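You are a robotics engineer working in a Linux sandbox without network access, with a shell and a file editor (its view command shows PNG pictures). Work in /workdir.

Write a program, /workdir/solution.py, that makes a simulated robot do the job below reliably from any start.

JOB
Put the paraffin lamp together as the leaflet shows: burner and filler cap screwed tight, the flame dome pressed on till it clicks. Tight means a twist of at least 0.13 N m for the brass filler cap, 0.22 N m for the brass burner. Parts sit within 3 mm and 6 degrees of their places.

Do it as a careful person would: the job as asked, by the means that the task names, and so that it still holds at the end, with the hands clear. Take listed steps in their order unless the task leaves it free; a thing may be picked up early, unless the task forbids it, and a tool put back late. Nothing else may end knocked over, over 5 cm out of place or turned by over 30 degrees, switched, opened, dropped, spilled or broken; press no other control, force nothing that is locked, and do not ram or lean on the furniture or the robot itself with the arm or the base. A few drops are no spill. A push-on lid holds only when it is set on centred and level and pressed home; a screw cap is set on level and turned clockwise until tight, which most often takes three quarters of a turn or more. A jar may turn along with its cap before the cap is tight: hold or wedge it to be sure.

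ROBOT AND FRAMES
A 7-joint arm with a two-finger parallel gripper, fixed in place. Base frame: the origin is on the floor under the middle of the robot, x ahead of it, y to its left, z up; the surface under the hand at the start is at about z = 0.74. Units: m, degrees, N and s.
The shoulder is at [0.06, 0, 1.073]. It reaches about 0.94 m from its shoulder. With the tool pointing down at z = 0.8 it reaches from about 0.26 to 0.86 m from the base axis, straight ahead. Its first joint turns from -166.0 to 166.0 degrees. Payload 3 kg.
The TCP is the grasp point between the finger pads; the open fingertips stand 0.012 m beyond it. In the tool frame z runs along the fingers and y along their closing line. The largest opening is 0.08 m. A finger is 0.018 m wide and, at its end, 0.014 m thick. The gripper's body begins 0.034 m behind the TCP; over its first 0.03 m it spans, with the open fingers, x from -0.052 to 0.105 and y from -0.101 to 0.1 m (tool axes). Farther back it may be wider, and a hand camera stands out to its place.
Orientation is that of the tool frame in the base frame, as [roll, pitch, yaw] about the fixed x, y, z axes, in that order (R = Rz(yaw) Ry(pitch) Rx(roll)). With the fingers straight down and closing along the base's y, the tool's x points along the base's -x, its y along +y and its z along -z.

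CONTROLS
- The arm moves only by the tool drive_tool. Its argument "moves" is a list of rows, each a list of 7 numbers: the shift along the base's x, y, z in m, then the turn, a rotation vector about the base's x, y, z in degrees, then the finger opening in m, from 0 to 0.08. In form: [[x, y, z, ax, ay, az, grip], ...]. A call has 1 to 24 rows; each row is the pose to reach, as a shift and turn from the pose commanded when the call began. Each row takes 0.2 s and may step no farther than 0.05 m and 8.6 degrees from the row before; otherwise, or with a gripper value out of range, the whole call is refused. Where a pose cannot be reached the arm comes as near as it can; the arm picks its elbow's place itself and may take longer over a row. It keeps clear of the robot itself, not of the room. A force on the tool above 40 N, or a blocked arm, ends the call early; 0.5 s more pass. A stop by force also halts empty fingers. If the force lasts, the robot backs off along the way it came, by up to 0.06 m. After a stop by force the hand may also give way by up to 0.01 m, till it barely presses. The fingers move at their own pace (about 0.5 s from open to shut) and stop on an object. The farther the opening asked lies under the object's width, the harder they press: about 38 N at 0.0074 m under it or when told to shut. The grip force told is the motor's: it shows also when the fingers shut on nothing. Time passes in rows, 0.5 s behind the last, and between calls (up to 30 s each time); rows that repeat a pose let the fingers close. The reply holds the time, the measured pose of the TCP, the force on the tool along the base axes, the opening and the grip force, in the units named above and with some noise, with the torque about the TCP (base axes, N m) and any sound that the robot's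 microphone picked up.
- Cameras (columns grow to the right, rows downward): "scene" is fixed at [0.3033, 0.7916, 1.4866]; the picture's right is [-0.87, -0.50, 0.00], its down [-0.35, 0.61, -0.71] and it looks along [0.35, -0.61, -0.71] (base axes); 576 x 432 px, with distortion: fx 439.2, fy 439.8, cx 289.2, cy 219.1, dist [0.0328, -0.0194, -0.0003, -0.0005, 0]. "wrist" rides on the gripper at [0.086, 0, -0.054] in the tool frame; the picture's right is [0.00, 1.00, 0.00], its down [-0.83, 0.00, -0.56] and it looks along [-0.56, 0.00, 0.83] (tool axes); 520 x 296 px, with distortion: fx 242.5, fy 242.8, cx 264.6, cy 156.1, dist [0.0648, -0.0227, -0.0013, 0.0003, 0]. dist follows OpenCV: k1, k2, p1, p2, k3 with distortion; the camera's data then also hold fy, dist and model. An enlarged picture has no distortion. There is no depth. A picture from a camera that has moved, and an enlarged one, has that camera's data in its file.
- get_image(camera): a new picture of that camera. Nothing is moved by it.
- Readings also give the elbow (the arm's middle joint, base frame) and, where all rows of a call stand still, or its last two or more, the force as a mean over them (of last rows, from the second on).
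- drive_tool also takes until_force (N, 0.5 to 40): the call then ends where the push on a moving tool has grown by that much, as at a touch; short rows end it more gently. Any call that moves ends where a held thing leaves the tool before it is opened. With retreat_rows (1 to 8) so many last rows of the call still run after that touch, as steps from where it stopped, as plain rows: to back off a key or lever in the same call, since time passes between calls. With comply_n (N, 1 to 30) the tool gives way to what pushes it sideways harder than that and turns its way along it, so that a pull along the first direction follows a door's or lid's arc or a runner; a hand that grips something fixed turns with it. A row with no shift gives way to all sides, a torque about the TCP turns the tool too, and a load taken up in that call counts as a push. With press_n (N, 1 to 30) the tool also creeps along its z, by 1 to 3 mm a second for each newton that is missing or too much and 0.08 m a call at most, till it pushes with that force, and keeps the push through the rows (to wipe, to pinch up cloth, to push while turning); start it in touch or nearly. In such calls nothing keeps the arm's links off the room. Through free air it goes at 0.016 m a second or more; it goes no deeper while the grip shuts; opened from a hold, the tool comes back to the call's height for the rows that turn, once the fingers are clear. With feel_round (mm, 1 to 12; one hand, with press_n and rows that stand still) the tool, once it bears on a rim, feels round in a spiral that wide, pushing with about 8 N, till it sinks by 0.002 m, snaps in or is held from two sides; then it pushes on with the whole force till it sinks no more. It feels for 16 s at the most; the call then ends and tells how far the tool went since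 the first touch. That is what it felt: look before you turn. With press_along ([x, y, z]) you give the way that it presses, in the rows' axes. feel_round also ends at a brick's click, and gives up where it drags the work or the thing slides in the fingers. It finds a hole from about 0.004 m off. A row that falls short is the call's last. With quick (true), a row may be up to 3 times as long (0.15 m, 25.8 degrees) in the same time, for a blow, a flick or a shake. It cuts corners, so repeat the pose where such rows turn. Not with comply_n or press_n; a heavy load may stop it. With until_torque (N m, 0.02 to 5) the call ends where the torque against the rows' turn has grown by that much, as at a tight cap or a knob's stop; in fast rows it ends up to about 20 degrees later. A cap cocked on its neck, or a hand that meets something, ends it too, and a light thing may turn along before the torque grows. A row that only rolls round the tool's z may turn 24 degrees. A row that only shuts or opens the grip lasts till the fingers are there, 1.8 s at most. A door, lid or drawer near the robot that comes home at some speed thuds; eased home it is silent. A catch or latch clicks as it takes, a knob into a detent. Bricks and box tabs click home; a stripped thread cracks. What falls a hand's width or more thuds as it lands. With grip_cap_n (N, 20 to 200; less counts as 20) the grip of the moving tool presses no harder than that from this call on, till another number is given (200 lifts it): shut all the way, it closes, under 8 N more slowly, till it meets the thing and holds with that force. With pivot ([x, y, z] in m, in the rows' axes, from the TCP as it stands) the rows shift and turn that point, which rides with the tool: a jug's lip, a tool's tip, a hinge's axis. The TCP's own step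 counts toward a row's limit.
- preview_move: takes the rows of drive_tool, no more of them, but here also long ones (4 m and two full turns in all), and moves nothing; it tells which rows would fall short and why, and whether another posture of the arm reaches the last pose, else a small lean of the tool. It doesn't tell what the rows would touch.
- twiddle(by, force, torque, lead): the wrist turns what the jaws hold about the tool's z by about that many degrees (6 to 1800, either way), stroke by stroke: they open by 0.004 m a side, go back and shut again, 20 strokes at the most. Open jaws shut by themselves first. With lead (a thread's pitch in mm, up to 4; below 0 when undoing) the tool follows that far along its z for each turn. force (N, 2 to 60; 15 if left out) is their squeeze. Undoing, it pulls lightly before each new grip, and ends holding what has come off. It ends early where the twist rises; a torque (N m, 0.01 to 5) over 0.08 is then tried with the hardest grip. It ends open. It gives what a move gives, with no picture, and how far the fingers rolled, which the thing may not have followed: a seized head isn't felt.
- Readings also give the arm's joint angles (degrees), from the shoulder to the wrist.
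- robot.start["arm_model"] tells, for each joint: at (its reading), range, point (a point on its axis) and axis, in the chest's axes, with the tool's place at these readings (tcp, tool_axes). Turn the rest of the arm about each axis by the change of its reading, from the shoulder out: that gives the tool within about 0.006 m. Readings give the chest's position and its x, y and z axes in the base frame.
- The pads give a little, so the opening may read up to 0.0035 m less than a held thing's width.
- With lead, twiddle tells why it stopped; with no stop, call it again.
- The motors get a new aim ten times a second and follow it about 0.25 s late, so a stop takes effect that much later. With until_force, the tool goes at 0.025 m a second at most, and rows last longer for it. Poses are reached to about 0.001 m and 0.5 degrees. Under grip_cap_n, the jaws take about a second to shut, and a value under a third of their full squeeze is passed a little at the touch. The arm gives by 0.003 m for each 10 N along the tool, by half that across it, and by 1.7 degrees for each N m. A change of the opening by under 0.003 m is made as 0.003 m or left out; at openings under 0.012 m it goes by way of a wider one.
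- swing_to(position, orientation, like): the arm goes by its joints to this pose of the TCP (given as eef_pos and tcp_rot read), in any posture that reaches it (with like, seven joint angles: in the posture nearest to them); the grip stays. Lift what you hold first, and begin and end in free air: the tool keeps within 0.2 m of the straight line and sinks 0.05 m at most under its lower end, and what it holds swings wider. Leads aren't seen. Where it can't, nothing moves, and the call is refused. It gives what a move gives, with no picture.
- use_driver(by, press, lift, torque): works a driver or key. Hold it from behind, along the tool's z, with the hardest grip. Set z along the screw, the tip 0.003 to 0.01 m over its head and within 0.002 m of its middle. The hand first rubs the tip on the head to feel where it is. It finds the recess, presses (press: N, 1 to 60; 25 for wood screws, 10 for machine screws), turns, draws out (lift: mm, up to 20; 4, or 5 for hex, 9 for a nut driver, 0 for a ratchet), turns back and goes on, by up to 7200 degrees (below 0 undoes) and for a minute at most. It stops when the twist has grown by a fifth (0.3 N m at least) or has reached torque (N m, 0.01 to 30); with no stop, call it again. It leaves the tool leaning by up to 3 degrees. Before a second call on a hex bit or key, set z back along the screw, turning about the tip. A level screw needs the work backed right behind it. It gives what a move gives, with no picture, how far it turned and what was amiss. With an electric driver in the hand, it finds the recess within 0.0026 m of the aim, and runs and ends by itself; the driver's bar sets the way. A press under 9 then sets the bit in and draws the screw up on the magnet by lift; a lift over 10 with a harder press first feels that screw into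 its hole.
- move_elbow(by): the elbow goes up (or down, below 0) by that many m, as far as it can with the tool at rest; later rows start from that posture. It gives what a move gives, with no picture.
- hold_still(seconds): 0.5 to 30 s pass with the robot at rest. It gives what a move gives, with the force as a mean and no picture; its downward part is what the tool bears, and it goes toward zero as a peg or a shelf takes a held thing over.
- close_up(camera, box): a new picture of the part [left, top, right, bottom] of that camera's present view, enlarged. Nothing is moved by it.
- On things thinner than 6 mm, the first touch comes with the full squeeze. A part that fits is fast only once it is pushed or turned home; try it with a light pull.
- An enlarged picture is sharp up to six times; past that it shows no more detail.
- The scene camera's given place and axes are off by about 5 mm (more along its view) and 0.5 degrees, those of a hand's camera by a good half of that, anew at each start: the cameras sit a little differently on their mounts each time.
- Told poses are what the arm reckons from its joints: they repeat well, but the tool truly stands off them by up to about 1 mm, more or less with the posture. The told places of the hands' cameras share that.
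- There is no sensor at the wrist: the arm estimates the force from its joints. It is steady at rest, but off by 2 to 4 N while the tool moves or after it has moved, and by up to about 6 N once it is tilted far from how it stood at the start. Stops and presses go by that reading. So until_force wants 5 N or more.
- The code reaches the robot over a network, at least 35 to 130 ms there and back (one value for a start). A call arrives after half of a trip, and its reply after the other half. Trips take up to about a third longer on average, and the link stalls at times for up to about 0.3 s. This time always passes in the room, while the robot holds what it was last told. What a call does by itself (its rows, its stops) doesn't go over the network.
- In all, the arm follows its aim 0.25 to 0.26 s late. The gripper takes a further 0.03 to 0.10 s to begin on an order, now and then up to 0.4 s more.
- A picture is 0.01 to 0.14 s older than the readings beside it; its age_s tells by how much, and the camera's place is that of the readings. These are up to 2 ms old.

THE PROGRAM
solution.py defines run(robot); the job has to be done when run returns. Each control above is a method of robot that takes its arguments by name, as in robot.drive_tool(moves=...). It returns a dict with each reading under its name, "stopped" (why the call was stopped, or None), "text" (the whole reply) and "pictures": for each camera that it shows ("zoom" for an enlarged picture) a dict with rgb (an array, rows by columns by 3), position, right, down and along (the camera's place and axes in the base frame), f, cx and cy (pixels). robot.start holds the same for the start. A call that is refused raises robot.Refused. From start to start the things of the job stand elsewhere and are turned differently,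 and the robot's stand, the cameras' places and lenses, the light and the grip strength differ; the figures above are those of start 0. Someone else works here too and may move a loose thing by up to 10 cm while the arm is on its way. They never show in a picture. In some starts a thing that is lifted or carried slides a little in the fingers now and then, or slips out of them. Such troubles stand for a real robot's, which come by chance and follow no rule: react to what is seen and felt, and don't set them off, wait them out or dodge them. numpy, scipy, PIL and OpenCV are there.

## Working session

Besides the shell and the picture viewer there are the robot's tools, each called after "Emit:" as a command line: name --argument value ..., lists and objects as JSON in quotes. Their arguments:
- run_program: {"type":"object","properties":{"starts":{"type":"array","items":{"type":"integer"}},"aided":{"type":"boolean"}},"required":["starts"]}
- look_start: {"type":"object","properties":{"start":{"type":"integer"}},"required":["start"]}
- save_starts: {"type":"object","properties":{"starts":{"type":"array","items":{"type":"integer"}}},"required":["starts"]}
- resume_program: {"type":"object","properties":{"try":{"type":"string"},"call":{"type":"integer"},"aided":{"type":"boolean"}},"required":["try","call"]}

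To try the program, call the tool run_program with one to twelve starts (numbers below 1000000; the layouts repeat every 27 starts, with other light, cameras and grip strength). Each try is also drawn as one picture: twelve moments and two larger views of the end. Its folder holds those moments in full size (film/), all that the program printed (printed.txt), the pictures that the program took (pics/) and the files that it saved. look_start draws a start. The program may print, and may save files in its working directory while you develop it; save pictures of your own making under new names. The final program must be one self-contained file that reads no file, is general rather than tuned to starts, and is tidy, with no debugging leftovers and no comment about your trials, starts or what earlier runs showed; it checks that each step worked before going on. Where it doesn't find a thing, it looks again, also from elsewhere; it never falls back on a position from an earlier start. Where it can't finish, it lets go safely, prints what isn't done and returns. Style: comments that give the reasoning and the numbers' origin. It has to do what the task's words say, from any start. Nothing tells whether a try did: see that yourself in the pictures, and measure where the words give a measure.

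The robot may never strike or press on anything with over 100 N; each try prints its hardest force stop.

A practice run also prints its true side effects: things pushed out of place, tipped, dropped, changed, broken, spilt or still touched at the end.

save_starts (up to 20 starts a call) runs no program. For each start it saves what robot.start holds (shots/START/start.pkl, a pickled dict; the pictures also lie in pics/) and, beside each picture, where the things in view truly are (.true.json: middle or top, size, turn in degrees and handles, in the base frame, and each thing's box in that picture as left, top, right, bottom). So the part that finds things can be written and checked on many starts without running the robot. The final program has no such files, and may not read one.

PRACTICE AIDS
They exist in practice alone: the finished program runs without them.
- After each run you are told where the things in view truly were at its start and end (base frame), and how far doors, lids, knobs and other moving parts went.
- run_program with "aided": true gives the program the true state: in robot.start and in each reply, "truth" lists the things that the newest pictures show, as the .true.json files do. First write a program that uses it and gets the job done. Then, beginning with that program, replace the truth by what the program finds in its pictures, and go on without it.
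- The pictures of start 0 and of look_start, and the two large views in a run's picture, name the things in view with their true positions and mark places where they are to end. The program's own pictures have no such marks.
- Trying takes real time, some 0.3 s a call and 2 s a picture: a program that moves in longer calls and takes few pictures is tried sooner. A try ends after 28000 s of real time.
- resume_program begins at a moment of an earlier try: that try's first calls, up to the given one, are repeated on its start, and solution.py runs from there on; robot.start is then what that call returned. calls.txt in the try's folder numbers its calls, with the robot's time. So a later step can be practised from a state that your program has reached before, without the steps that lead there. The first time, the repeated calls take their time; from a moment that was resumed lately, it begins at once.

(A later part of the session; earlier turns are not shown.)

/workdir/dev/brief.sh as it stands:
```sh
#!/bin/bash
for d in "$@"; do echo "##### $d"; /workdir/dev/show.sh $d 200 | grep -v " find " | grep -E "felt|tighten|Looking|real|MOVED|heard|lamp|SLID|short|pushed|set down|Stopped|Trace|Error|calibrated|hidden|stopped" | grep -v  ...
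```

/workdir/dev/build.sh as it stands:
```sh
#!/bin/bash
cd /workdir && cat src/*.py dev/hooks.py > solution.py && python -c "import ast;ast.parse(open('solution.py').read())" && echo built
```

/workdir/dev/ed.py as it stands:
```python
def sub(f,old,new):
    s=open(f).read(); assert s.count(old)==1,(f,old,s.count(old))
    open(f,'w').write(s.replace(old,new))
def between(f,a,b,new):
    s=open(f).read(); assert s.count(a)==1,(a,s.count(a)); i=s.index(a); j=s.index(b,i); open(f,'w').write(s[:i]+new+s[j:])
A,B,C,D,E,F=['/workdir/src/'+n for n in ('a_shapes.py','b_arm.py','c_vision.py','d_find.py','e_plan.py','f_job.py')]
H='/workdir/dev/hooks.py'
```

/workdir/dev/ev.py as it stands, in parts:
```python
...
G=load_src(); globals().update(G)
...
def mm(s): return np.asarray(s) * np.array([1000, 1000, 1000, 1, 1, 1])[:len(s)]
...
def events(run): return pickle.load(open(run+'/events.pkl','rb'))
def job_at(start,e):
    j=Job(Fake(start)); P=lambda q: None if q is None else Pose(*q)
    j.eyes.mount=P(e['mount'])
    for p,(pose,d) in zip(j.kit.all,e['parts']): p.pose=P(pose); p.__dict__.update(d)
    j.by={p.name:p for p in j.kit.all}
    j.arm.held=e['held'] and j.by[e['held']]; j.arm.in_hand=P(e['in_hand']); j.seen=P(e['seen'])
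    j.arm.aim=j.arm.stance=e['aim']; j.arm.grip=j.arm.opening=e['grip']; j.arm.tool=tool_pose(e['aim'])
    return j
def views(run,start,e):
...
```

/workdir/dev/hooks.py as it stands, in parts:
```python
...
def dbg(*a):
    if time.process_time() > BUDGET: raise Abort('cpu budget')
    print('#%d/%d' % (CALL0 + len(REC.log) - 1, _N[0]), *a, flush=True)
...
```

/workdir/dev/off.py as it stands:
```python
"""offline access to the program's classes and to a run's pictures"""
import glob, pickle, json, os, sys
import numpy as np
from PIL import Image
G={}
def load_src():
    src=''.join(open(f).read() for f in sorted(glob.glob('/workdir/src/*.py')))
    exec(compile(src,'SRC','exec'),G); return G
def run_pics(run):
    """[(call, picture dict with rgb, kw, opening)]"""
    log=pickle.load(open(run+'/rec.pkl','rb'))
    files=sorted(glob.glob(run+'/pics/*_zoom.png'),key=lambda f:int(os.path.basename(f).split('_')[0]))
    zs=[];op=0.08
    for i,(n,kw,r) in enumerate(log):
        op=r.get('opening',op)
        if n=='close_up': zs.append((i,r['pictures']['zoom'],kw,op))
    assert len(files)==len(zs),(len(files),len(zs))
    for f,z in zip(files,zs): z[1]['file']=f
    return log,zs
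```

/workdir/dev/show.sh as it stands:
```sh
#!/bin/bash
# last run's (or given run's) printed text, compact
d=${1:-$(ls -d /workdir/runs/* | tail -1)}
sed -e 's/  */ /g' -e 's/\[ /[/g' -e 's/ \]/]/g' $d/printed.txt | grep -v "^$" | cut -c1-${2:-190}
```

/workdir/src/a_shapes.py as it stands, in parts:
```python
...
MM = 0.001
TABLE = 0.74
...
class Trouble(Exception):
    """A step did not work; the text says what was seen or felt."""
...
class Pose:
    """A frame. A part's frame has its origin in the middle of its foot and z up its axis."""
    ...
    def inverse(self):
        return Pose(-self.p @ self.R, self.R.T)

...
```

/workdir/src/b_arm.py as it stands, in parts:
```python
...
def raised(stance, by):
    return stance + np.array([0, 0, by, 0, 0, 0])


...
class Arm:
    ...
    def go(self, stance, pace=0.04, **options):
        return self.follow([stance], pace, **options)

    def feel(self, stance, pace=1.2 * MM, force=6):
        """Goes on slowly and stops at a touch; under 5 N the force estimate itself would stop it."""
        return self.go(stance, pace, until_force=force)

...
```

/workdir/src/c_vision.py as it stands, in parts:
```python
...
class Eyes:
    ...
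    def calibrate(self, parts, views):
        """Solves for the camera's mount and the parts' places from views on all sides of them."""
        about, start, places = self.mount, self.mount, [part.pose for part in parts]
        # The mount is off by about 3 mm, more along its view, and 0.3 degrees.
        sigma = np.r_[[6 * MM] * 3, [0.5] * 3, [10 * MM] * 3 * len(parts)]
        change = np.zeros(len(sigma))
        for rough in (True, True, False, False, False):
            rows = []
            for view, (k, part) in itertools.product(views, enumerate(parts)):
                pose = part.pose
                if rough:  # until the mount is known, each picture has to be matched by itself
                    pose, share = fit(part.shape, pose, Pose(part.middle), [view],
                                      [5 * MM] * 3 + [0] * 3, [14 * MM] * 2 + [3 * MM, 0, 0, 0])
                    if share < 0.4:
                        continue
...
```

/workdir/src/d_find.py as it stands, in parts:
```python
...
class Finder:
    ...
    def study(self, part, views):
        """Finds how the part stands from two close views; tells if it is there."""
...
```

View /workdir/dev/m1.png

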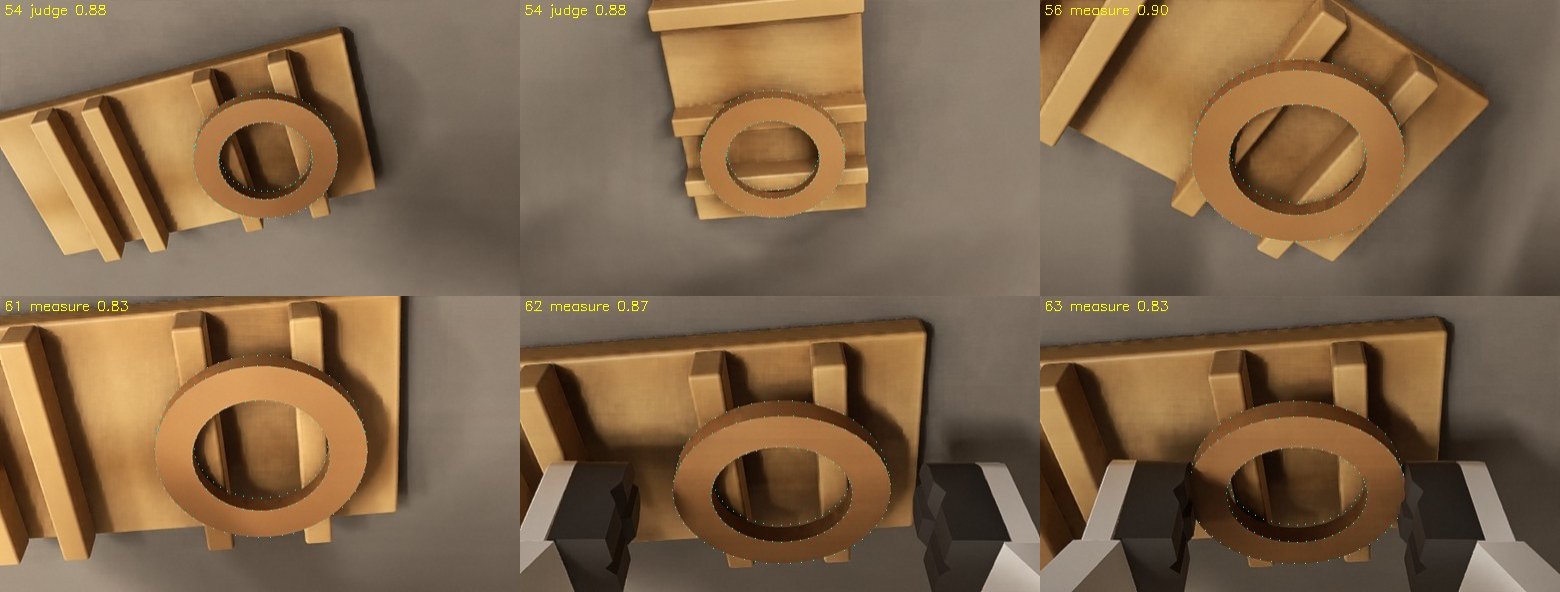

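```bash
cd /workdir && grep -h -B3 -A3 " touch " runs/03[47]_start*/printed.txt | grep -A1 -B0 -E "grasp cork" ; echo; for d in runs/03[47]_start*; do echo $d; grep -E "grasp cork| touch " $d/printed.txt; done
```

```text
#235/55 grasp cork washer [491.6 -93.9 765.8   7.7   0.    4. ]
#239/56 measure cork washer [491.3 -93.7 752.8] moved [-0.1  0.3  0. ] share 0.85 T[492,-94] y-75 t0 z754
--
#349/65 grasp cork washer [520.  -38.3 765.8  15.2   0.    4. ]
#352/66 measure cork washer [519.9 -38.5 753.1] moved [ 0.4 -0.1  0. ] share 0.88 T[520,-38] y-92 t0 z754
--
#304/97 grasp cork washer [519.4  53.4 765.   26.6   0.    4. ]
#307/98 measure cork washer [519.3  53.2 752. ] moved [-0.  -0.1 -0. ] share 0.88 T[520,53] y-75 t0 z754
--
#238/55 grasp cork washer [491.   31.6 766.1  24.2   0.    4. ]
#241/56 measure cork washer [490.6  31.8 752.8] moved [-0.4  0.2 -0. ] share 0.90 T[491,32] y-92 t0 z754
--
#236/56 grasp cork washer [514.9 -96.7 766.7   8.    0.    4. ]
#239/57 measure cork washer [514.8 -96.8 753.7] moved [ 0.1 -0.  -0. ] share 0.89 T[514,-97] y-100 t0 z754
--
#241/56 grasp cork washer [445.5 -66.  766.    0.3   0.    8. ]
#244/57 measure cork washer [445.  -66.  752.4] moved [-0. -0.  0.] share 0.82 T[446,-66] y-90 t0 z754
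--
#239/55 grasp cork washer [503.2 -99.2 765.9   7.4   0.    4. ]
#242/56 measure cork washer [502.9 -99.1 752.8] moved [-0.1  0.1 -0. ] share 0.90 T[504,-99] y-117 t0 z754
--
#287/60 grasp cork washer [ 503.  -102.2  765.8  -33.    -0.     4. ]
#290/61 measure cork washer [ 502.8 -102.2  752.9] moved [-0.  -0.1 -0. ] share 0.83 T[504,-102] y-117 t0 z754
--
#460/142 grasp cork washer [516.  -92.9 767.1   8.5   0.    4. ]
#463/143 measure cork washer [515.9 -93.1 754.2] moved [ 0.1 -0.1 -0. ] share 0.88 T[516,-93] y-64 t0 z754

runs/034_start10
#83/5 touch True [ 0.5  0.1  0.1 -0.  -0.   0.2]
#235/55 grasp cork washer [491.6 -93.9 765.8   7.7   0.    4. ]
#242/56 touch True [ 0.2 -0.4  0.8 -0.1 -0.2 -0.1]
runs/034_start11
#84/5 touch True [ 0.3  0.2  0.8  0.   0.  -0.1]
#141/12 touch True [-0.  -0.3  0.8  0.1 -0.1  0.1]
#349/65 grasp cork washer [520.  -38.3 765.8  15.2   0.    4. ]
#355/66 touch True [ 0.4  0.1  0.2 -0.  -0.1 -0.1]
runs/034_start13
#84/5 touch True [ 0.2  0.5  2.3  0.2 -0.2  0.2]
#128/30 touch True [-0.1  0.   2.   0.1  0.  -0.1]
#304/97 grasp cork washer [519.4  53.4 765.   26.6   0.    4. ]
#310/98 touch True [ 0.   0.2  1.9 -0.1  0.  -0.1]
runs/034_start9
#82/5 touch True [ 0.1 -0.   1.4  0.   0.2  0. ]
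#238/55 grasp cork washer [491.   31.6 766.1  24.2   0.    4. ]
#244/56 touch True [ 0.  -0.7 -0.3  0.  -0.2  0.3]
runs/037_start14
#85/5 touch True [-0.1  0.3  0.4  0.1 -0.1  0.2]
#236/56 grasp cork washer [514.9 -96.7 766.7   8.    0.    4. ]
#242/57 touch True [ 0.   0.1 -0.5  0.2 -0.2  0.1]
runs/037_start15
#84/5 touch True [ 0.4  0.3  1.5 -0.1 -0.   0. ]
#241/56 grasp cork washer [445.5 -66.  766.    0.3   0.    8. ]
#247/57 touch True [ 0.1 -0.6  1.3 -0.4 -0.2  0.1]
runs/037_start17
#83/5 touch True [ 0.2 -0.2  1.  -0.2 -0.   0. ]
#239/55 grasp cork washer [503.2 -99.2 765.9   7.4   0.    4. ]
#245/56 touch False [-0.1  0.6 -2.3 -0.1 -0.1 -0.1]
#287/60 grasp cork washer [ 503.  -102.2  765.8  -33.    -0.     4. ]
#293/61 touch True [-0.2  0.4  0.8 -0.  -0.1  0. ]
runs/037_start19
#83/5 touch True [ 0.4  0.  -0.  -0.1  0.1  0. ]
#260/85 touch True [ 0.3  0.  -0.1 -0.1  0.   0.2]
#460/142 grasp cork washer [516.  -92.9 767.1   8.5   0.    4. ]
#466/143 touch True [-0.3 -0.1 -0.   0.1 -0.  -0.2]
```

```bash
cd /workdir && cat > /tmp/e1.py <<'EOF'
import sys; sys.path.insert(0,'/workdir/dev')
from ed import *
between(F, "            # A washer is too thin to trust", "        elif not arm.feel(stance):", '''            # A washer is too thin to trust the pictures for its height: the tips feel for it.
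            # Beside the narrow rails of the board they find no ground, and go back up.
            touched = not arm.feel(raised(stance, -3 * MM), 0.7 * MM, 5)
            dbg('touch', touched, mm(arm.stance - stance))
            if arm.stance[2] > stance[2] + 3 * MM:
                raise Trouble(f"the fingers did not come down beside the {part.name}")
            stance[2] = arm.stance[2] + 0.3 * MM if touched else stance[2] + MM
            arm.go(stance)
''')
EOF
python /tmp/e1.py && cat dev/t_cal.py dev/ev.py; for d in runs/03[47]_start*; do echo $d; grep -E "calibrated|measure red| touch " $d/printed.txt | head -3; done
```

```text
"""replays the calibration of runs, also with the told mount put off on purpose"""
import sys,time,re; sys.path.insert(0,'/workdir/dev')
from ev import *
G['dbg']=lambda *a:None
rng=np.random.default_rng(0)
for run in sys.argv[1:]:
    start,E=events(run); txt=open(run+'/printed.txt').read()
    last=int(re.search(r'#(\d+)/\d+ calibrated',txt).group(1))
    log,zs=run_pics(run); e0=[e for e in E if e['kind']=='find' and e['args'][0]=='red washer'][0]
    first=max(e['last'] for e in E if e['kind']=='find' and e['last']<last)
    tags=[z[0] for k,z in enumerate(zs) if first<z[0]<=last and not (k+1<len(zs) and zs[k+1][2]==z[2] and zs[k+1][0]==z[0]+1)]
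    get=views(run,start,e0); T=e0['truth']['paraffin lamp tank']['centre']; ref=None
    for trial in range(4):
        j=job_at(start,e0); kit=j.kit
        if trial:   # as if the true mount lay 11 mm from the told one
            off=unit(rng.normal(size=3)*[1,1,2])*0.011
            j.eyes.mount=ref*Pose(off)
            V=[get(k,(j.eyes.mount.p,j.eyes.mount.R)) for k in e0['args'][1][1][:3]]
            for p in kit.all: p.pose=None
            kit.tank.pose=Pose(np.r_[T[:2],TABLE])
            if not j.finder.find_lamp(V,0.2): print('  not found'); continue
        V=[get(k,(j.eyes.mount.p,j.eyes.mount.R)) for k in tags]; t=time.time()
        sh=j.eyes.calibrate([kit.tank,kit.neck,kit.filler],V)
        ref=ref or j.eyes.mount
        print(run[5:],len(V),'%.2f'%sh,mm(j.eyes.mount.p-j.eyes.told_mount.p),'tank',mm(kit.tank.pose.p-[T[0],T[1],TABLE]),'neck',mm(kit.neck.pose.p-[T[0],T[1],.82]),'%.1fs'%(time.time()-t),flush=True)
"""rebuilds a Job offline from a recorded event"""
import sys; sys.path.insert(0,'/workdir/dev')
from off import *
G=load_src(); globals().update(G)
np.set_printoptions(suppress=True,precision=1,linewidth=200)
def mm(s): return np.asarray(s) * np.array([1000, 1000, 1000, 1, 1, 1])[:len(s)]
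G['dbg']=lambda *a: print(*a); G['mm']=mm; G['tru']=lambda p:''
class Fake:
    class Refused(Exception): pass
    def __init__(s,start): s.start=start
def events(run): return pickle.load(open(run+'/events.pkl','rb'))
def job_at(start,e):
    j=Job(Fake(start)); P=lambda q: None if q is None else Pose(*q)
    j.eyes.mount=P(e['mount'])
    for p,(pose,d) in zip(j.kit.all,e['parts']): p.pose=P(pose); p.__dict__.update(d)
    j.by={p.name:p for p in j.kit.all}
    j.arm.held=e['held'] and j.by[e['held']]; j.arm.in_hand=P(e['in_hand']); j.seen=P(e['seen'])
    j.arm.aim=j.arm.stance=e['aim']; j.arm.grip=j.arm.opening=e['grip']; j.arm.tool=tool_pose(e['aim'])
    return j
def views(run,start,e):
    log,zs=run_pics(run)
    R=Rotation.from_euler('xyz',start['tcp_rot'],degrees=True).as_matrix()
    told=Pose(start['eef_pos'],R).inverse()*Eyes.told(start['pictures']['wrist'])
    grey=np.median(start['pictures']['wrist']['rgb'],(0,1)); V={i:(p,op) for i,p,kw,op in zs}
    def get(i,mount=None):
        if isinstance(i,list): return stitch([get(k,mount) for k in i])
        p,op=V[i]; p=dict(p,rgb=np.array(Image.open(p['file']).convert('RGB'))); tool=Eyes.told(p)*told.inverse()
        return View(p,tool*Pose(*(mount or e['mount'])),grey,tool,op)
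    return get
runs/034_start10
#70/0 calibrated 0.93 [-0.2 -2.3 -0.9] [-1.6 -3.8 -2.6] [635.   78.4 738.9] [635.1  78.4 818.9] [640.8  25.7 818.9] T[636,78] y-84 t0 z740
#80/5 measure red washer [460.4  87.  739.5] moved [ 0.1  0.1 -0. ] share 0.97 T[462,87] y-114 t0 z740
#83/5 touch True [ 0.5  0.1  0.1 -0.  -0.   0.2]
runs/034_start11
#72/0 calibrated 0.95 [-0.2 -0.1  1.7] [-1.2 -0.1  2.2] [753.  130.9 739.2] [753.  130.9 819.4] [756.4  78.1 819.4] T[753,131] y-86 t0 z740
#81/5 measure red washer [702.3  -2.2 739.2] moved [-0.2  0.2  0. ] share 0.98 T[703,-2] y18 t0 z740
#84/5 touch True [ 0.3  0.2  0.8  0.   0.  -0.1]
runs/034_start13
#72/0 calibrated 0.89 [ 2.4 -1.8  2.1] [0.6 2.6 2. ] [600.  238.6 737.9] [600.  238.6 817.9] [548.4 251.  817.9] T[600,239] y166 t0 z740
#81/5 measure red washer [830.4 204.8 738.4] moved [-0.1 -0.1 -0. ] share 0.98 T[831,205] y74 t0 z740
#84/5 touch True [ 0.2  0.5  2.3  0.2 -0.2  0.2]
runs/034_start9
#70/0 calibrated 0.94 [-1.7  2.8 -0.4] [0.1 0.4 1.5] [695.1 145.6 738.7] [695.1 145.6 818.8] [698.   92.7 818.9] T[695,146] y-87 t0 z740
#79/5 measure red washer [525.9 -85.9 738.9] moved [-0.1 -0.1 -0. ] share 0.96 T[526,-85] y-57 t0 z740
#82/5 touch True [ 0.1 -0.   1.4  0.   0.2  0. ]
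runs/037_start14
#72/0 calibrated 0.95 [ 1.2 -3.8 -1.5] [ 3.2 -2.7 -2.2] [460.5  82.5 739.8] [460.4  82.5 819.9] [408.1  74.8 820. ] T[460,83] y-172 t0 z740
#82/5 measure red washer [ 434.3 -257.8  739.9] moved [-0.2 -0.1 -0. ] share 0.97 T[434,-258] y-73 t0 z740
#85/5 touch True [-0.1  0.3  0.4  0.1 -0.1  0.2]
runs/037_start15
#70/0 calibrated 0.91 [-0.8  0.1 -1.8] [-4.4  2.4  2.8] [727.4 183.7 738.4] [727.5 183.7 818.5] [692.5 223.6 818.5] T[728,184] y131 t0 z740
#81/5 measure red washer [657.2 -76.8 738.3] moved [-0.3  0.2 -0. ] share 0.93 T[658,-77] y-68 t0 z740
#84/5 touch True [ 0.4  0.3  1.5 -0.1 -0.   0. ]
runs/037_start17
#70/0 calibrated 0.95 [-0.2 -1.8  2.7] [-0.8  0.5 -2.4] [757.5  26.4 738.7] [757.5  26.5 818.8] [807.4   8.7 818.8] T[758,26] y-20 t0 z740
#80/5 measure red washer [ 408.7 -205.2  738.8] moved [-0.   0.1 -0. ] share 0.98 T[410,-205] y8 t0 z740
#83/5 touch True [ 0.2 -0.2  1.  -0.2 -0.   0. ]
runs/037_start19
#70/0 calibrated 0.90 [-1.3 -3.5  1.9] [-3.1  1.6 -1.3] [744.9  72.8 740.1] [744.9  72.8 820.2] [788.7 102.7 820.2] T[745,74] y34 t0 z740
#80/5 measure red washer [570.2 156.3 740.1] moved [-0.1 -0.2 -0. ] share 0.98 T[570,157] y-35 t0 z740
#83/5 touch True [ 0.4  0.  -0.  -0.1  0.1  0. ]
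```

```bash
cd /workdir && cat > dev/t_cal2.py <<'EOF'
"""replays the calibration of runs"""
import sys,time,re; sys.path.insert(0,'/workdir/dev')
from ev import *
G['dbg']=lambda *a:None
for run in sys.argv[1:]:
    start,E=events(run); txt=open(run+'/printed.txt').read()
    last=int(re.search(r'#(\d+)/\d+ calibrated',txt).group(1))
    log,zs=run_pics(run); e0=[e for e in E if e['kind']=='find' and e['args'][0]=='red washer'][0]
    first=max(e['last'] for e in E if e['kind']=='find' and e['last']<last)
    tags=[z[0] for k,z in enumerate(zs) if first<z[0]<=last and not (k+1<len(zs) and zs[k+1][2]==z[2] and zs[k+1][0]==z[0]+1)]
    get=views(run,start,e0); T=e0['truth']['paraffin lamp tank']['centre']
    j=job_at(start,e0); kit=j.kit
    kit.tank.pose=Pose(np.r_[T[:2],TABLE]); kit.neck.pose=Pose(np.r_[T[:2],TABLE+.08])
    e1=[e for e in E if e['kind']=='study' and e['args'][0]=='red washer'][0]
    kit.filler.pose=Pose(np.r_[e1['parts'][2][0][0][:2],TABLE+.08])
    V=[get(k,(j.eyes.mount.p,j.eyes.mount.R)) for k in tags]; t=time.time()
    sh=j.eyes.calibrate([kit.tank,kit.neck,kit.filler],V)
    print(run[5:],len(V),'%.3f'%sh,mm(j.eyes.mount.p-j.eyes.told_mount.p),Rotation.from_matrix((j.eyes.told_mount.inverse() * j.eyes.mount).R).as_rotvec(degrees=True) * 10,'tank',mm(kit.tank.pose.p-[T[0],T[1],TABLE]),'neck',mm(kit.neck.pose.p-[T[0],T[1],.82]),end=' ')
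    mount=(j.eyes.mount.p,j.eyes.mount.R)
    for name in ('red washer','filler cap','cork washer','burner','chimney holder'):
        e=[e for e in E if e['kind']=='study' and e['args'][0]==name][0]
        k=job_at(start,e); p=k.by[name]; V=[get(i,mount) for i in e['args'][1][1]]
        k.finder.study(p,V); t=e['truth'][{'red washer':'small red washer','filler cap':'brass filler cap','burner':'brass burner'}.get(name,name)]
        print(mm(p.pose.p-[*t['centre'][:2],t['foot_top_z'][0]]),end='')
    print(flush=True)
EOF
python dev/t_cal2.py runs/03[47]_start*
cat > /tmp/e1.py <<'EOF'
import sys; sys.path.insert(0,'/workdir/dev')
from ed import *
sub(C, '''        change = np.zeros(len(sigma))
''', '''        sigma[8] = 0.05 * MM  # the first part stands on the table; pictures tell heights less well
        change = np.zeros(len(sigma))
''')
EOF
cp src/c_vision.py /tmp/c_vision.bak; python /tmp/e1.py; echo; python dev/t_cal2.py runs/03[47]_start*
```

```text
034_start10 21 0.926 [-0.2 -2.3 -0.9] [-1.6 -3.8 -2.6] tank [-1.   0.4 -1.1] neck [-0.9  0.4 -1.1] [-1.6 -0.1 -0.6][-0.5  0.3 -1.9][-0.6  0.  -1.1][-1.2 -0.2 -1.5][-0.9 -0.9 -1.1]
034_start11 21 0.951 [-0.2 -0.1  1.7] [-1.2 -0.1  2.2] tank [-0.  -0.1 -0.8] neck [-0.  -0.1 -0.6] [-0.5 -0.2 -0.9][ 0.4 -0.2 -0.9][-0.2 -0.3 -1.2][-0.2 -0.1 -0.5][-0.5 -0.5 -0.9]
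034_start13 21 0.895 [ 2.4 -1.7  2.1] [0.6 2.6 2. ] tank [-0.  -0.4 -2.1] neck [-0.  -0.4 -2.1] [-0.6 -0.2 -1.4][-0.9 -0.  -0.7][-0.7  0.3 -2. ][-1.3  0.  -2.1][-0.2  0.  -1.6]
034_start9 21 0.938 [-1.7  2.8 -0.4] [0.1 0.4 1.5] tank [ 0.1 -0.4 -1.3] neck [ 0.1 -0.4 -1.2] [ 0.  -0.8 -1. ][-0.1 -0.8 -0.9][-0.2 -0.5 -0.9][ 0.4 -0.2 -1.9][ 0.6 -0.9 -1.2]
037_start14 21 0.951 [ 1.2 -3.8 -1.5] [ 3.2 -2.7 -2.2] tank [ 0.5 -0.5 -0.2] neck [ 0.4 -0.5 -0.1] [ 0.4  0.3 -0. ][ 0.2 -0.2 -0.1][ 0.7  0.2 -0.3][ 0.1 -0.4  0.1][ 0.6 -0.6 -0.3]
037_start15 21 0.915 [-0.8  0.1 -1.8] [-4.4  2.4  2.8] tank [-0.6 -0.3 -1.6] neck [-0.5 -0.3 -1.5] [-0.7  0.1 -1.3][-0.2 -1.  -1.2][-0.9  0.  -1.6][-0.3 -0.  -1.4][-0.3 -0.3 -1.6]
037_start17 21 0.949 [-0.2 -1.8  2.7] [-0.8  0.5 -2.4] tank [-0.5  0.4 -1.3] neck [-0.5  0.5 -1.2] [-1.3 -0.3 -1.1][-1.3  0.  -1.1][-1.  -0.2 -1.1][-1.2  0.7 -1. ][-0.8 -0.  -1.3]
037_start19 21 0.901 [-1.3 -3.5  1.9] [-3.   1.6 -1.3] tank [-0.1 -1.2  0.1] neck [-0.1 -1.2  0.2] [ 0.3 -0.6  0.2][-0.2 -0.1  0.6][-0.2  0.1  0.1][-0.  -1.1  0.5][ 0.4 -0.2 -0.2]

034_start10 21 0.919 [-0.5 -2.3 -2.2] [-0.1 -3.8 -2.8] tank [-1.   0.4 -0.1] neck [-0.9  0.4 -0.1] [-1.6 -0.1  0.6][-0.5  0.3 -1. ][-0.6 -0.  -0.2][-1.3 -0.2 -0.6][-0.9 -0.9 -0.1]
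034_start11 21 0.946 [-0.4 -0.1  0.9] [-0.3 -0.1  2.1] tank [-0.1 -0.1 -0.1] neck [-0.  -0.1  0.1] [-0.5 -0.2 -0.4][ 0.4 -0.2 -0.4][-0.2 -0.3 -0.6][-0.2 -0.1  0. ][-0.5 -0.5 -0.4]
034_start13 21 0.877 [ 1.7 -1.8 -0.3] [3.9 2.7 2.2] tank [ 0.  -0.3 -0.1] neck [-0.  -0.4 -0.1] [-0.6 -0.2  0.1][-0.9 -0.   1.5][-0.8  0.3 -0.4][-1.3 -0.  -0.3][-0.2  0.1 -0.1]
034_start9 21 0.937 [-2.1  2.8 -1.7] [1.8 0.3 1.6] tank [ 0.1 -0.4 -0.1] neck [ 0.1 -0.4 -0.1] [ 0.  -0.9  0. ][-0.1 -0.8  0. ][-0.2 -0.6  0.1][ 0.4 -0.2 -1. ][ 0.6 -0.9 -0.4]
037_start14 21 0.951 [ 1.1 -3.7 -1.8] [ 3.7 -2.7 -2.2] tank [ 0.5 -0.5 -0. ] neck [ 0.4 -0.5  0.2] [0.5 0.3 0.2][ 0.2 -0.2  0.2][ 0.7  0.2 -0.1][ 0.1 -0.4  0.3][ 0.6 -0.6 -0. ]
037_start15 21 0.897 [-1.3  0.1 -3.6] [-2.4  2.4  2.8] tank [-0.6 -0.4 -0.1] neck [-0.5 -0.3  0.1] [-0.7  0.1 -0. ][-0.3 -1.   0.2][-1.   0.   0.2][-0.4 -0.1 -0.1][-0.2 -0.3 -0.2]
037_start17 21 0.945 [-0.5 -1.9  1.3] [ 0.5  0.8 -2.8] tank [-0.6  0.4 -0.1] neck [-0.5  0.5  0. ] [-1.3 -0.2  0.4][-1.3 -0.1  0.4][-1.  -0.2 -0. ][-1.3  0.6  0.1][-0.8  0.  -0.2]
037_start19 21 0.899 [-1.3 -3.5  2. ] [-3.1  1.6 -1.3] tank [-0.1 -1.2  0. ] neck [-0.1 -1.2  0.1] [ 0.3 -0.6  0.1][-0.2 -0.1  0.6][-0.2  0.1  0. ][-0.  -1.1  0.5][ 0.4 -0.2 -0.2]
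```

```bash
cd /workdir && cat > /tmp/e1.py <<'EOF'
import sys; sys.path.insert(0,'/workdir/dev')
from ed import *
sub(F, "            stance[2] = arm.stance[2] + 0.3 * MM if touched else stance[2] + MM\n", "            stance[2] = (arm.stance if touched else stance)[2] + 0.3 * MM\n")
EOF
python /tmp/e1.py && dev/build.sh
```

```text
built
```

Emit:
run_program --starts '[27,43,45,39]' --aided true

```text
start 27: the program ran to its end; ended at 720 s after 573 calls; force stops 0; side effects: none; picture: runs/038_start27/film.png
truly, at the start (base frame, m): paraffin lamp tank middle [0.576, 0.15, 0.787], turned -31.0 degrees; small red washer middle [0.79, -0.194, 0.742], turned 175.0 degrees; wick tube middle [0.744, 0.155, 0.777], turned 153.0 degrees; cork washer middle [0.546, -0.006, 0.756], turned -119.0 degrees; shade ring middle [0.819, -0.036, 0.747], turned -170.0 degrees; chimney holder middle [0.506, 0.504, 0.748], turned 43.0 degrees; glass chimney middle [0.768, 0.318, 0.81], turned 162.0 degrees; lamp shade middle [0.572, -0.291, 0.789], turned -150.0 degrees; brass filler cap middle [0.666, -0.118, 0.748], turned -85.0 degrees; brass burner middle [0.676, 0.44, 0.757], turned -138.0 degrees; steel flame dome middle [0.8, 0.166, 0.751], turned 50.0 degrees; washer board middle [0.533, -0.028, 0.747], turned -119.0 degrees
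truly, at the end (base frame, m): paraffin lamp tank middle [0.577, 0.149, 0.787], turned -32.0 degrees; shade ring middle [0.577, 0.15, 0.851], turned 120.0 degrees; chimney holder middle [0.576, 0.149, 0.856], turned 81.0 degrees; glass chimney middle [0.575, 0.15, 0.922], turned -136.0 degrees; lamp shade middle [0.576, 0.15, 0.897], turned -134.0 degrees; brass filler cap middle [0.622, 0.121, 0.832], turned -89.0 degrees; washer board middle [0.533, -0.028, 0.747], turned -119.0 degrees

start 43: the program ran to its end; ended at 753 s after 627 calls; force stops 0; side effects: none; picture: runs/038_start43/film.png
truly, at the start (base frame, m): paraffin lamp tank middle [0.744, 0.097, 0.787], turned 34.0 degrees; small red washer middle [0.57, -0.019, 0.742], turned -8.0 degrees; wick tube middle [0.462, 0.242, 0.777], turned 141.0 degrees; cork washer middle [0.618, -0.101, 0.756], turned -75.0 degrees; shade ring middle [0.788, -0.139, 0.747], turned -98.0 degrees; chimney holder middle [0.503, 0.081, 0.748], turned -29.0 degrees; glass chimney middle [0.843, 0.411, 0.81], turned 43.0 degrees; lamp shade middle [0.788, -0.324, 0.789], turned -133.0 degrees; brass filler cap middle [0.482, -0.102, 0.748], turned 18.0 degrees; brass burner middle [0.649, 0.404, 0.757], turned 0.0 degrees; steel flame dome middle [0.711, 0.236, 0.751], turned -119.0 degrees; washer board middle [0.624, -0.125, 0.747], turned -75.0 degrees
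truly, at the end (base frame, m): paraffin lamp tank middle [0.744, 0.097, 0.787], turned 33.0 degrees; shade ring middle [0.744, 0.097, 0.851], turned -8.0 degrees; chimney holder middle [0.744, 0.097, 0.856], turned -2.0 degrees; glass chimney middle [0.745, 0.097, 0.922], turned -87.0 degrees; lamp shade middle [0.743, 0.097, 0.897], turned -98.0 degrees; brass filler cap middle [0.788, 0.126, 0.832], turned 63.0 degrees; steel flame dome middle [0.744, 0.097, 0.869], turned -24.0 degrees; wick block middle [0.63, 0.25, 0.763], turned -90.0 degrees

start 45: the program ran to its end; ended at 744 s after 579 calls; force stops 0; side effects: none; picture: runs/038_start45/film.png
truly, at the start (base frame, m): paraffin lamp tank middle [0.739, 0.192, 0.787], turned -171.0 degrees; small red washer middle [0.595, 0.118, 0.742], turned 165.0 degrees; wick tube middle [0.677, 0.372, 0.777], turned 164.0 degrees; cork washer middle [0.567, -0.084, 0.756], turned -89.0 degrees; shade ring middle [0.733, -0.071, 0.747], turned 34.0 degrees; chimney holder middle [0.454, 0.121, 0.748], turned -136.0 degrees; glass chimney middle [0.764, 0.327, 0.81], turned -30.0 degrees; lamp shade middle [0.615, -0.311, 0.789], turned -43.0 degrees; brass filler cap middle [0.5, -0.053, 0.748], turned -69.0 degrees; brass burner middle [0.494, 0.306, 0.757], turned -37.0 degrees; steel flame dome middle [0.782, 0.496, 0.751], turned 40.0 degrees; washer board middle [0.568, -0.109, 0.747], turned -89.0 degrees; wick block middle [0.58, 0.25, 0.763], turned -90.0 degrees
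truly, at the end (base frame, m): paraffin lamp tank middle [0.738, 0.191, 0.787], turned -171.0 degrees; small red washer middle [0.686, 0.183, 0.822], turned 180.0 degrees; shade ring middle [0.738, 0.19, 0.851], turned 129.0 degrees; chimney holder middle [0.738, 0.19, 0.856], turned -108.0 degrees; glass chimney middle [0.738, 0.189, 0.922], turned 31.0 degrees; lamp shade middle [0.737, 0.189, 0.897], turned 17.0 degrees; brass filler cap middle [0.686, 0.183, 0.832], turned -12.0 degrees; steel flame dome middle [0.738, 0.191, 0.869], turned -100.0 degrees; washer board middle [0.568, -0.109, 0.747], turned -89.0 degrees

start 39: the program ran to its end; ended at 92 s after 131 calls; force stops 0; side effects: none; picture: runs/038_start39/film.png
truly, at the start (base frame, m): paraffin lamp tank middle [0.549, 0.25, 0.787], turned -54.0 degrees; small red washer middle [0.718, 0.066, 0.753], turned -14.0 degrees; wick tube middle [0.805, 0.154, 0.777], turned -120.0 degrees; cork washer middle [0.519, 0.079, 0.756], turned -68.0 degrees; shade ring middle [0.768, 0.016, 0.747], turned -78.0 degrees; chimney holder middle [0.469, 0.488, 0.748], turned 48.0 degrees; glass chimney middle [0.64, 0.515, 0.81], turned -45.0 degrees; lamp shade middle [0.57, -0.133, 0.789], turned 173.0 degrees; brass filler cap middle [0.815, -0.254, 0.748], turned -16.0 degrees; brass burner middle [0.722, 0.438, 0.757], turned -121.0 degrees; steel flame dome middle [0.765, 0.308, 0.751], turned -72.0 degrees; washer board middle [0.528, 0.056, 0.747], turned -68.0 degrees
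truly, at the end (base frame, m): paraffin lamp tank middle [0.549, 0.25, 0.787], turned -54.0 degrees; small red washer middle [0.718, 0.066, 0.753], turned -14.0 degrees; wick tube middle [0.805, 0.154, 0.777], turned -120.0 degrees; cork washer middle [0.519, 0.079, 0.756], turned -68.0 degrees; shade ring middle [0.768, 0.016, 0.747], turned -78.0 degrees; chimney holder middle [0.469, 0.488, 0.748], turned 48.0 degrees; glass chimney middle [0.64, 0.515, 0.81], turned -45.0 degrees; lamp shade middle [0.57, -0.133, 0.789], turned 173.0 degrees; brass filler cap middle [0.815, -0.254, 0.748], turned -16.0 degrees; brass burner middle [0.722, 0.438, 0.757], turned -121.0 degrees; steel flame dome middle [0.765, 0.308, 0.751], turned -72.0 degrees; washer board middle [0.528, 0.056, 0.747], turned -68.0 degrees
```

```bash
cd /workdir; dev/brief.sh runs/038_start*; dev/show.sh runs/038_start39 200 | head -80
```

```text
##### runs/038_start27
#72/0 calibrated 0.95 [-1.3 3.1 0.5] [0.7 3.2 -1.7] [575.9 149.4 740.] [576. 149.5 820.] [621.3 122.2 820.1] T[576,150] y-31 t0 z740
#181/31 tightened True T[622,122] y-89 t0 z824 T[577,150] y-32 t0 z740
#352/85 tightened True T[577,149] y180 t0 z824 T[577,149] y-32 t0 z740
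#383/97 SLID
 #482 drive_tool t=606.6 p=[0.5763, 0.1488, 0.8924] F=[-0.8, 2.2, 3.0] o=0.0 g=24.7 | heard: snap
The lamp is put together.
real 938 s, cpu 122 s {'drive_tool': (212, 402), 'close_up': (302, 129), 'drive_tool/until_force': (50, 146), 'move_elbow': (1, 1), 'drive_tool/press_n': (8, 88)}
real peak MB 324
##### runs/038_start39
Stopped: the red washer was not found. Not done: red washer, filler cap, wick tube, cork washer, burner, shade ring, chimney holder, flame dome, glass chimney, shade.
real 197 s, cpu 70 s {'drive_tool': (15, 39), 'close_up': (115, 39), 'move_elbow': (1, 1)}
real peak MB 812
##### runs/038_start43
#118/0 calibrated 0.93 [-1.4 -1. -0.6] [-0.8 0.5 3.8] [743.5 96.9 739.9] [743.6 97. 820.] [787.7 126.3 819.9] T[744,97] y34 t0 z740
#226/31 tightened True T[788,126] y63 t0 z824 T[744,97] y33 t0 z740
#398/85 tightened True T[744,97] y-52 t0 z824 T[744,97] y33 t0 z740
#428/97 SLID
#471/113 hidden burner
 #528 drive_tool t=630.5 p=[0.7443, 0.0962, 0.8923] F=[-8.6, -1.3, 25.6] o=0.0 g=27.3 | heard: snap
#604/161 SLID
The lamp is put together.
real 979 s, cpu 125 s {'drive_tool': (217, 415), 'close_up': (350, 144), 'move_elbow': (2, 2), 'drive_tool/until_force': (50, 147), 'drive_tool/press_n': (8, 96)}
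real peak MB 423
##### runs/038_start45
#70/0 calibrated 0.94 [-2.4 -0.5 -1.1] [3.2 4.3 -0.3] [739.2 190.9 739.9] [739.3 190.9 820.1] [686.9 182.7 820.1] T[739,192] y-171 t0 z740
#175/31 tightened True T[686,183] y-12 t0 z824 T[738,191] y-171 t0 z740
#352/85 tightened True T[738,191] y-78 t0 z824 T[738,191] y-171 t0 z740
#380/97 SLID
#383/98 SLID
#422/113 hidden burner
 #481 drive_tool t=623.9 p=[0.7395, 0.1902, 0.8929] F=[0.7, -0.1, 3.7] o=0.0 g=22.9 | heard: snap
#551/161 SLID
#560/164 SLID
#563/165 SLID
The lamp is put together.
real 989 s, cpu 117 s {'drive_tool': (213, 418), 'close_up': (305, 139), 'drive_tool/until_force': (52, 165), 'move_elbow': (1, 1), 'drive_tool/press_n': (8, 99)}
real peak MB 337
#35/0 find tank 0.90 (array([546.6, 249.7, 739.]), 0) T[549,250] y-54 t0 z740
#35/0 filler [577.8 206.8 820.] [251.7 29.]
#36/0 find leaflet 0.93 (array([969.1, 374.7, 874.9]), 58) 
#36/0 find shade 0.93 (array([568.8, -132.8, 737.5]), 0) T[570,-133] y173 t0 z740
#36/0 find shade ring 0.80 (array([768.9, 17.2, 737.8]), 0) T[768,16] y-78 t0 z740
#36/0 find glass chimney 0.74 (array([639.2, 515.2, 738.3]), 0) T[640,515] y-45 t0 z740
#36/0 find wick block 0.90 (array([579.2, 399.8, 739.8]), 0) 
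#36/0 find chimney holder 0.76 (array([467.6, 488.6, 737.5]), 0) T[469,488] y48 t0 z740
#36/0 find cork washer 0.87 (array([518.3, 80. , 753.2]), 0) T[519,79] y-68 t0 z754
#36/0 find washer board 0.91 (array([528.3, 57.2, 743.6]), 0) T[528,56] y-68 t0 z740
#36/0 find burner 0.86 (array([720.5, 438.1, 738.7]), 0) T[722,438] y-121 t0 z740
#36/0 find flame dome 0.84 (array([765.7, 308.6, 738.9]), 0) T[765,308] y-72 t0 z740
#36/0 find wick tube 0.72 (array([801.2, 153.3, 739.5]), 0) T[805,154] y-120 t0 z740
#36/0 find filler cap 0.84 (array([812.6, -252.9, 740.]), 0) T[815,-254] y-16 t0 z740
#36/0 find red washer 0.04 (array([702.3, -610.1, 740.7]), 0) T[718,66] y-14 t65 z737
#81/0 find red washer 0.43 (array([720.2, 68.1, 739.8]), 0) T[718,66] y-14 t65 z737
#127/0 find red washer 0.06 (array([182.2, 612.2, 740.7]), 0) T[718,66] y-14 t65 z737
#127/0 suspects [(array([120., 660.]), np.float64(9.4)), (array([180., 660.]), np.float64(9.1)), (array([-300., 480.]), np.float64(9.1)), (array([180., 600.]), np.float64(8.8))]
#127/0 find red washer 0.05 (array([594.4, -505.1, 749.3]), 28) T[718,66] y-14 t65 z737
Stopped: the red washer was not found. Not done: red washer, filler cap, wick tube, cork washer, burner, shade ring, chimney holder, flame dome, glass chimney, shade.
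real 197 s, cpu 70 s {'drive_tool': (15, 39), 'close_up': (115, 39), 'move_elbow': (1, 1)}
real peak MB 812
```

View /workdir/runs/038_start39/film.png

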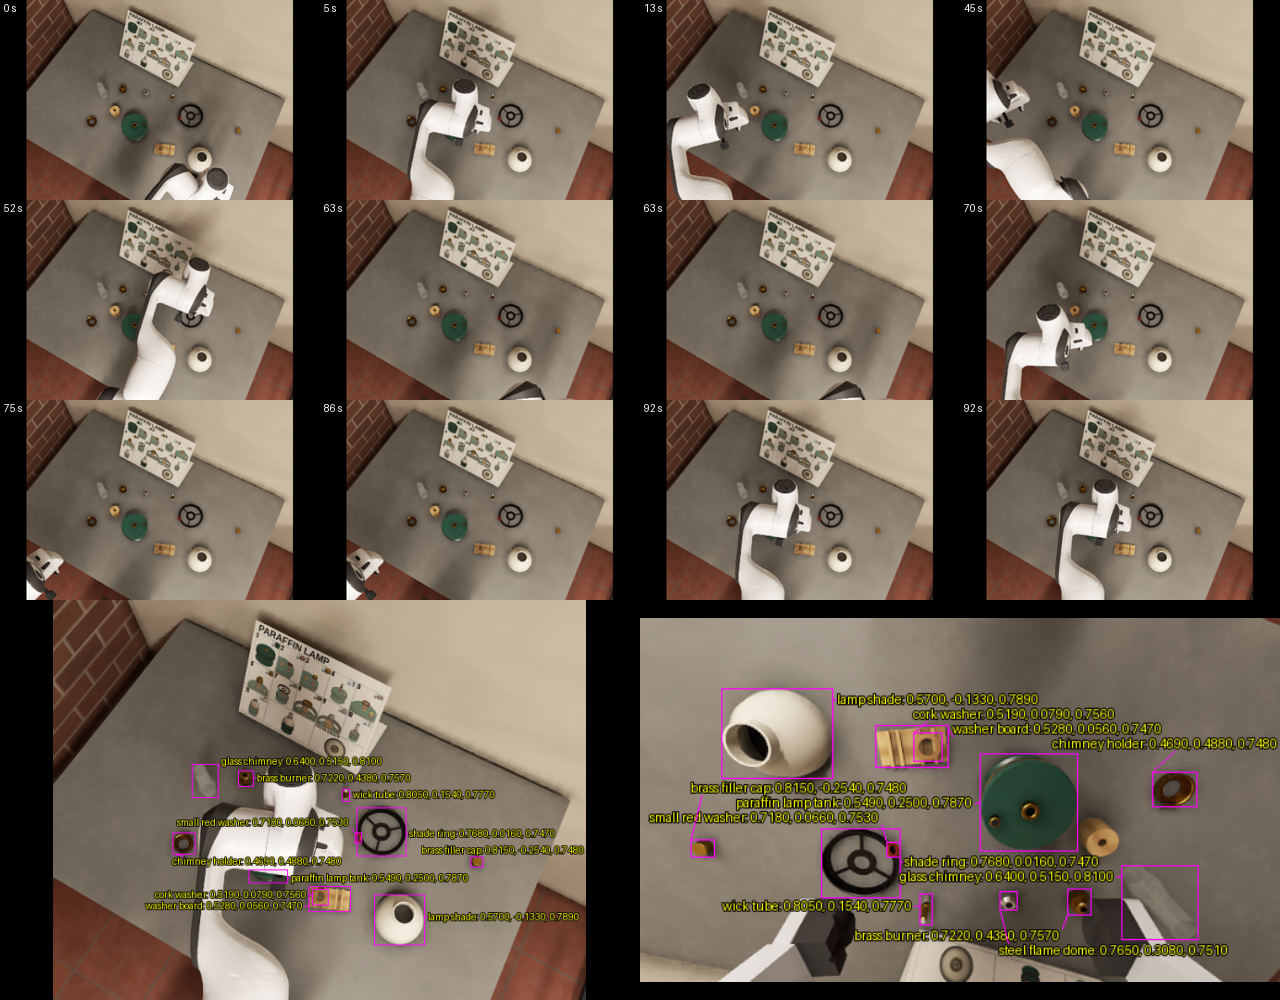

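```bash
cd /workdir; ls shots | tr '\n' ' '; ls -d runs/*start12*; for d in $(ls -d runs/*start12*); do echo $d; grep -m2 "find red washer" $d/printed.txt; done; ls shots/12 shots/12/pics 2>/dev/null; python - <<'EOF'
import json,glob
for f in sorted(glob.glob('/workdir/shots/*/pics/*scene*.true.json'),key=lambda s:int(s.split('/')[3])):
    t=json.load(open(f))
    t=t if isinstance(t,list) else t.get('things',t)
    print(f.split('/')[3],[(x['name'][:9],x.get('tilt')) for x in t if x.get('tilt',0)>2], [ (x['centre']) for x in t if 'red' in x['name']])
EOF
```

```text
0 1 10 11 12 13 14 15 16 17 18 19 2 3 4 5 6 7 8 9 runs/007_start12
runs/019_start12
runs/024_start12
runs/027_start12
runs/007_start12
runs/019_start12
runs/024_start12
#34/0 find red washer 0.54 (array([720.5,  61.1, 740.8]), 0) T[718,66] y-14 t65 z737
#69/0 find red washer 0.53 (array([722.4,  61.8, 741.4]), 0) T[718,66] y-14 t65 z737
runs/027_start12
#34/0 find red washer 0.50 (array([720.2,  63.7, 739.9]), 0) T[718,66] y-14 t65 z737
#68/0 find red washer 0.52 (array([721.5,  62.4, 740.5]), 0) T[718,66] y-14 t65 z737
shots/12:
pics
start.pkl

shots/12/pics:
000_scene.json
000_scene.png
000_scene.true.json
000_wrist.json
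000_wrist.png
000_wrist.true.json
0 [] [[0.79, -0.194, 0.742]]
1 [] [[0.539, 0.288, 0.742]]
2 [] [[0.394, 0.025, 0.742]]
3 [] [[0.769, -0.135, 0.742]]
4 [] [[0.658, 0.147, 0.742]]
5 [] [[0.583, -0.446, 0.742]]
6 [] [[0.829, -0.066, 0.742]]
7 [] [[0.755, -0.083, 0.746]]
8 [] [[0.633, -0.131, 0.742]]
9 [] [[0.526, -0.085, 0.742]]
10 [] [[0.462, 0.087, 0.742]]
11 [] [[0.703, -0.002, 0.742]]
12 [('small red', 65)] [[0.718, 0.066, 0.753]]
13 [] [[0.831, 0.205, 0.742]]
14 [] [[0.434, -0.258, 0.742]]
15 [] [[0.658, -0.077, 0.742]]
16 [] [[0.57, -0.019, 0.742]]
17 [] [[0.41, -0.205, 0.742]]
18 [] [[0.595, 0.118, 0.742]]
19 [] [[0.57, 0.157, 0.742]]
```

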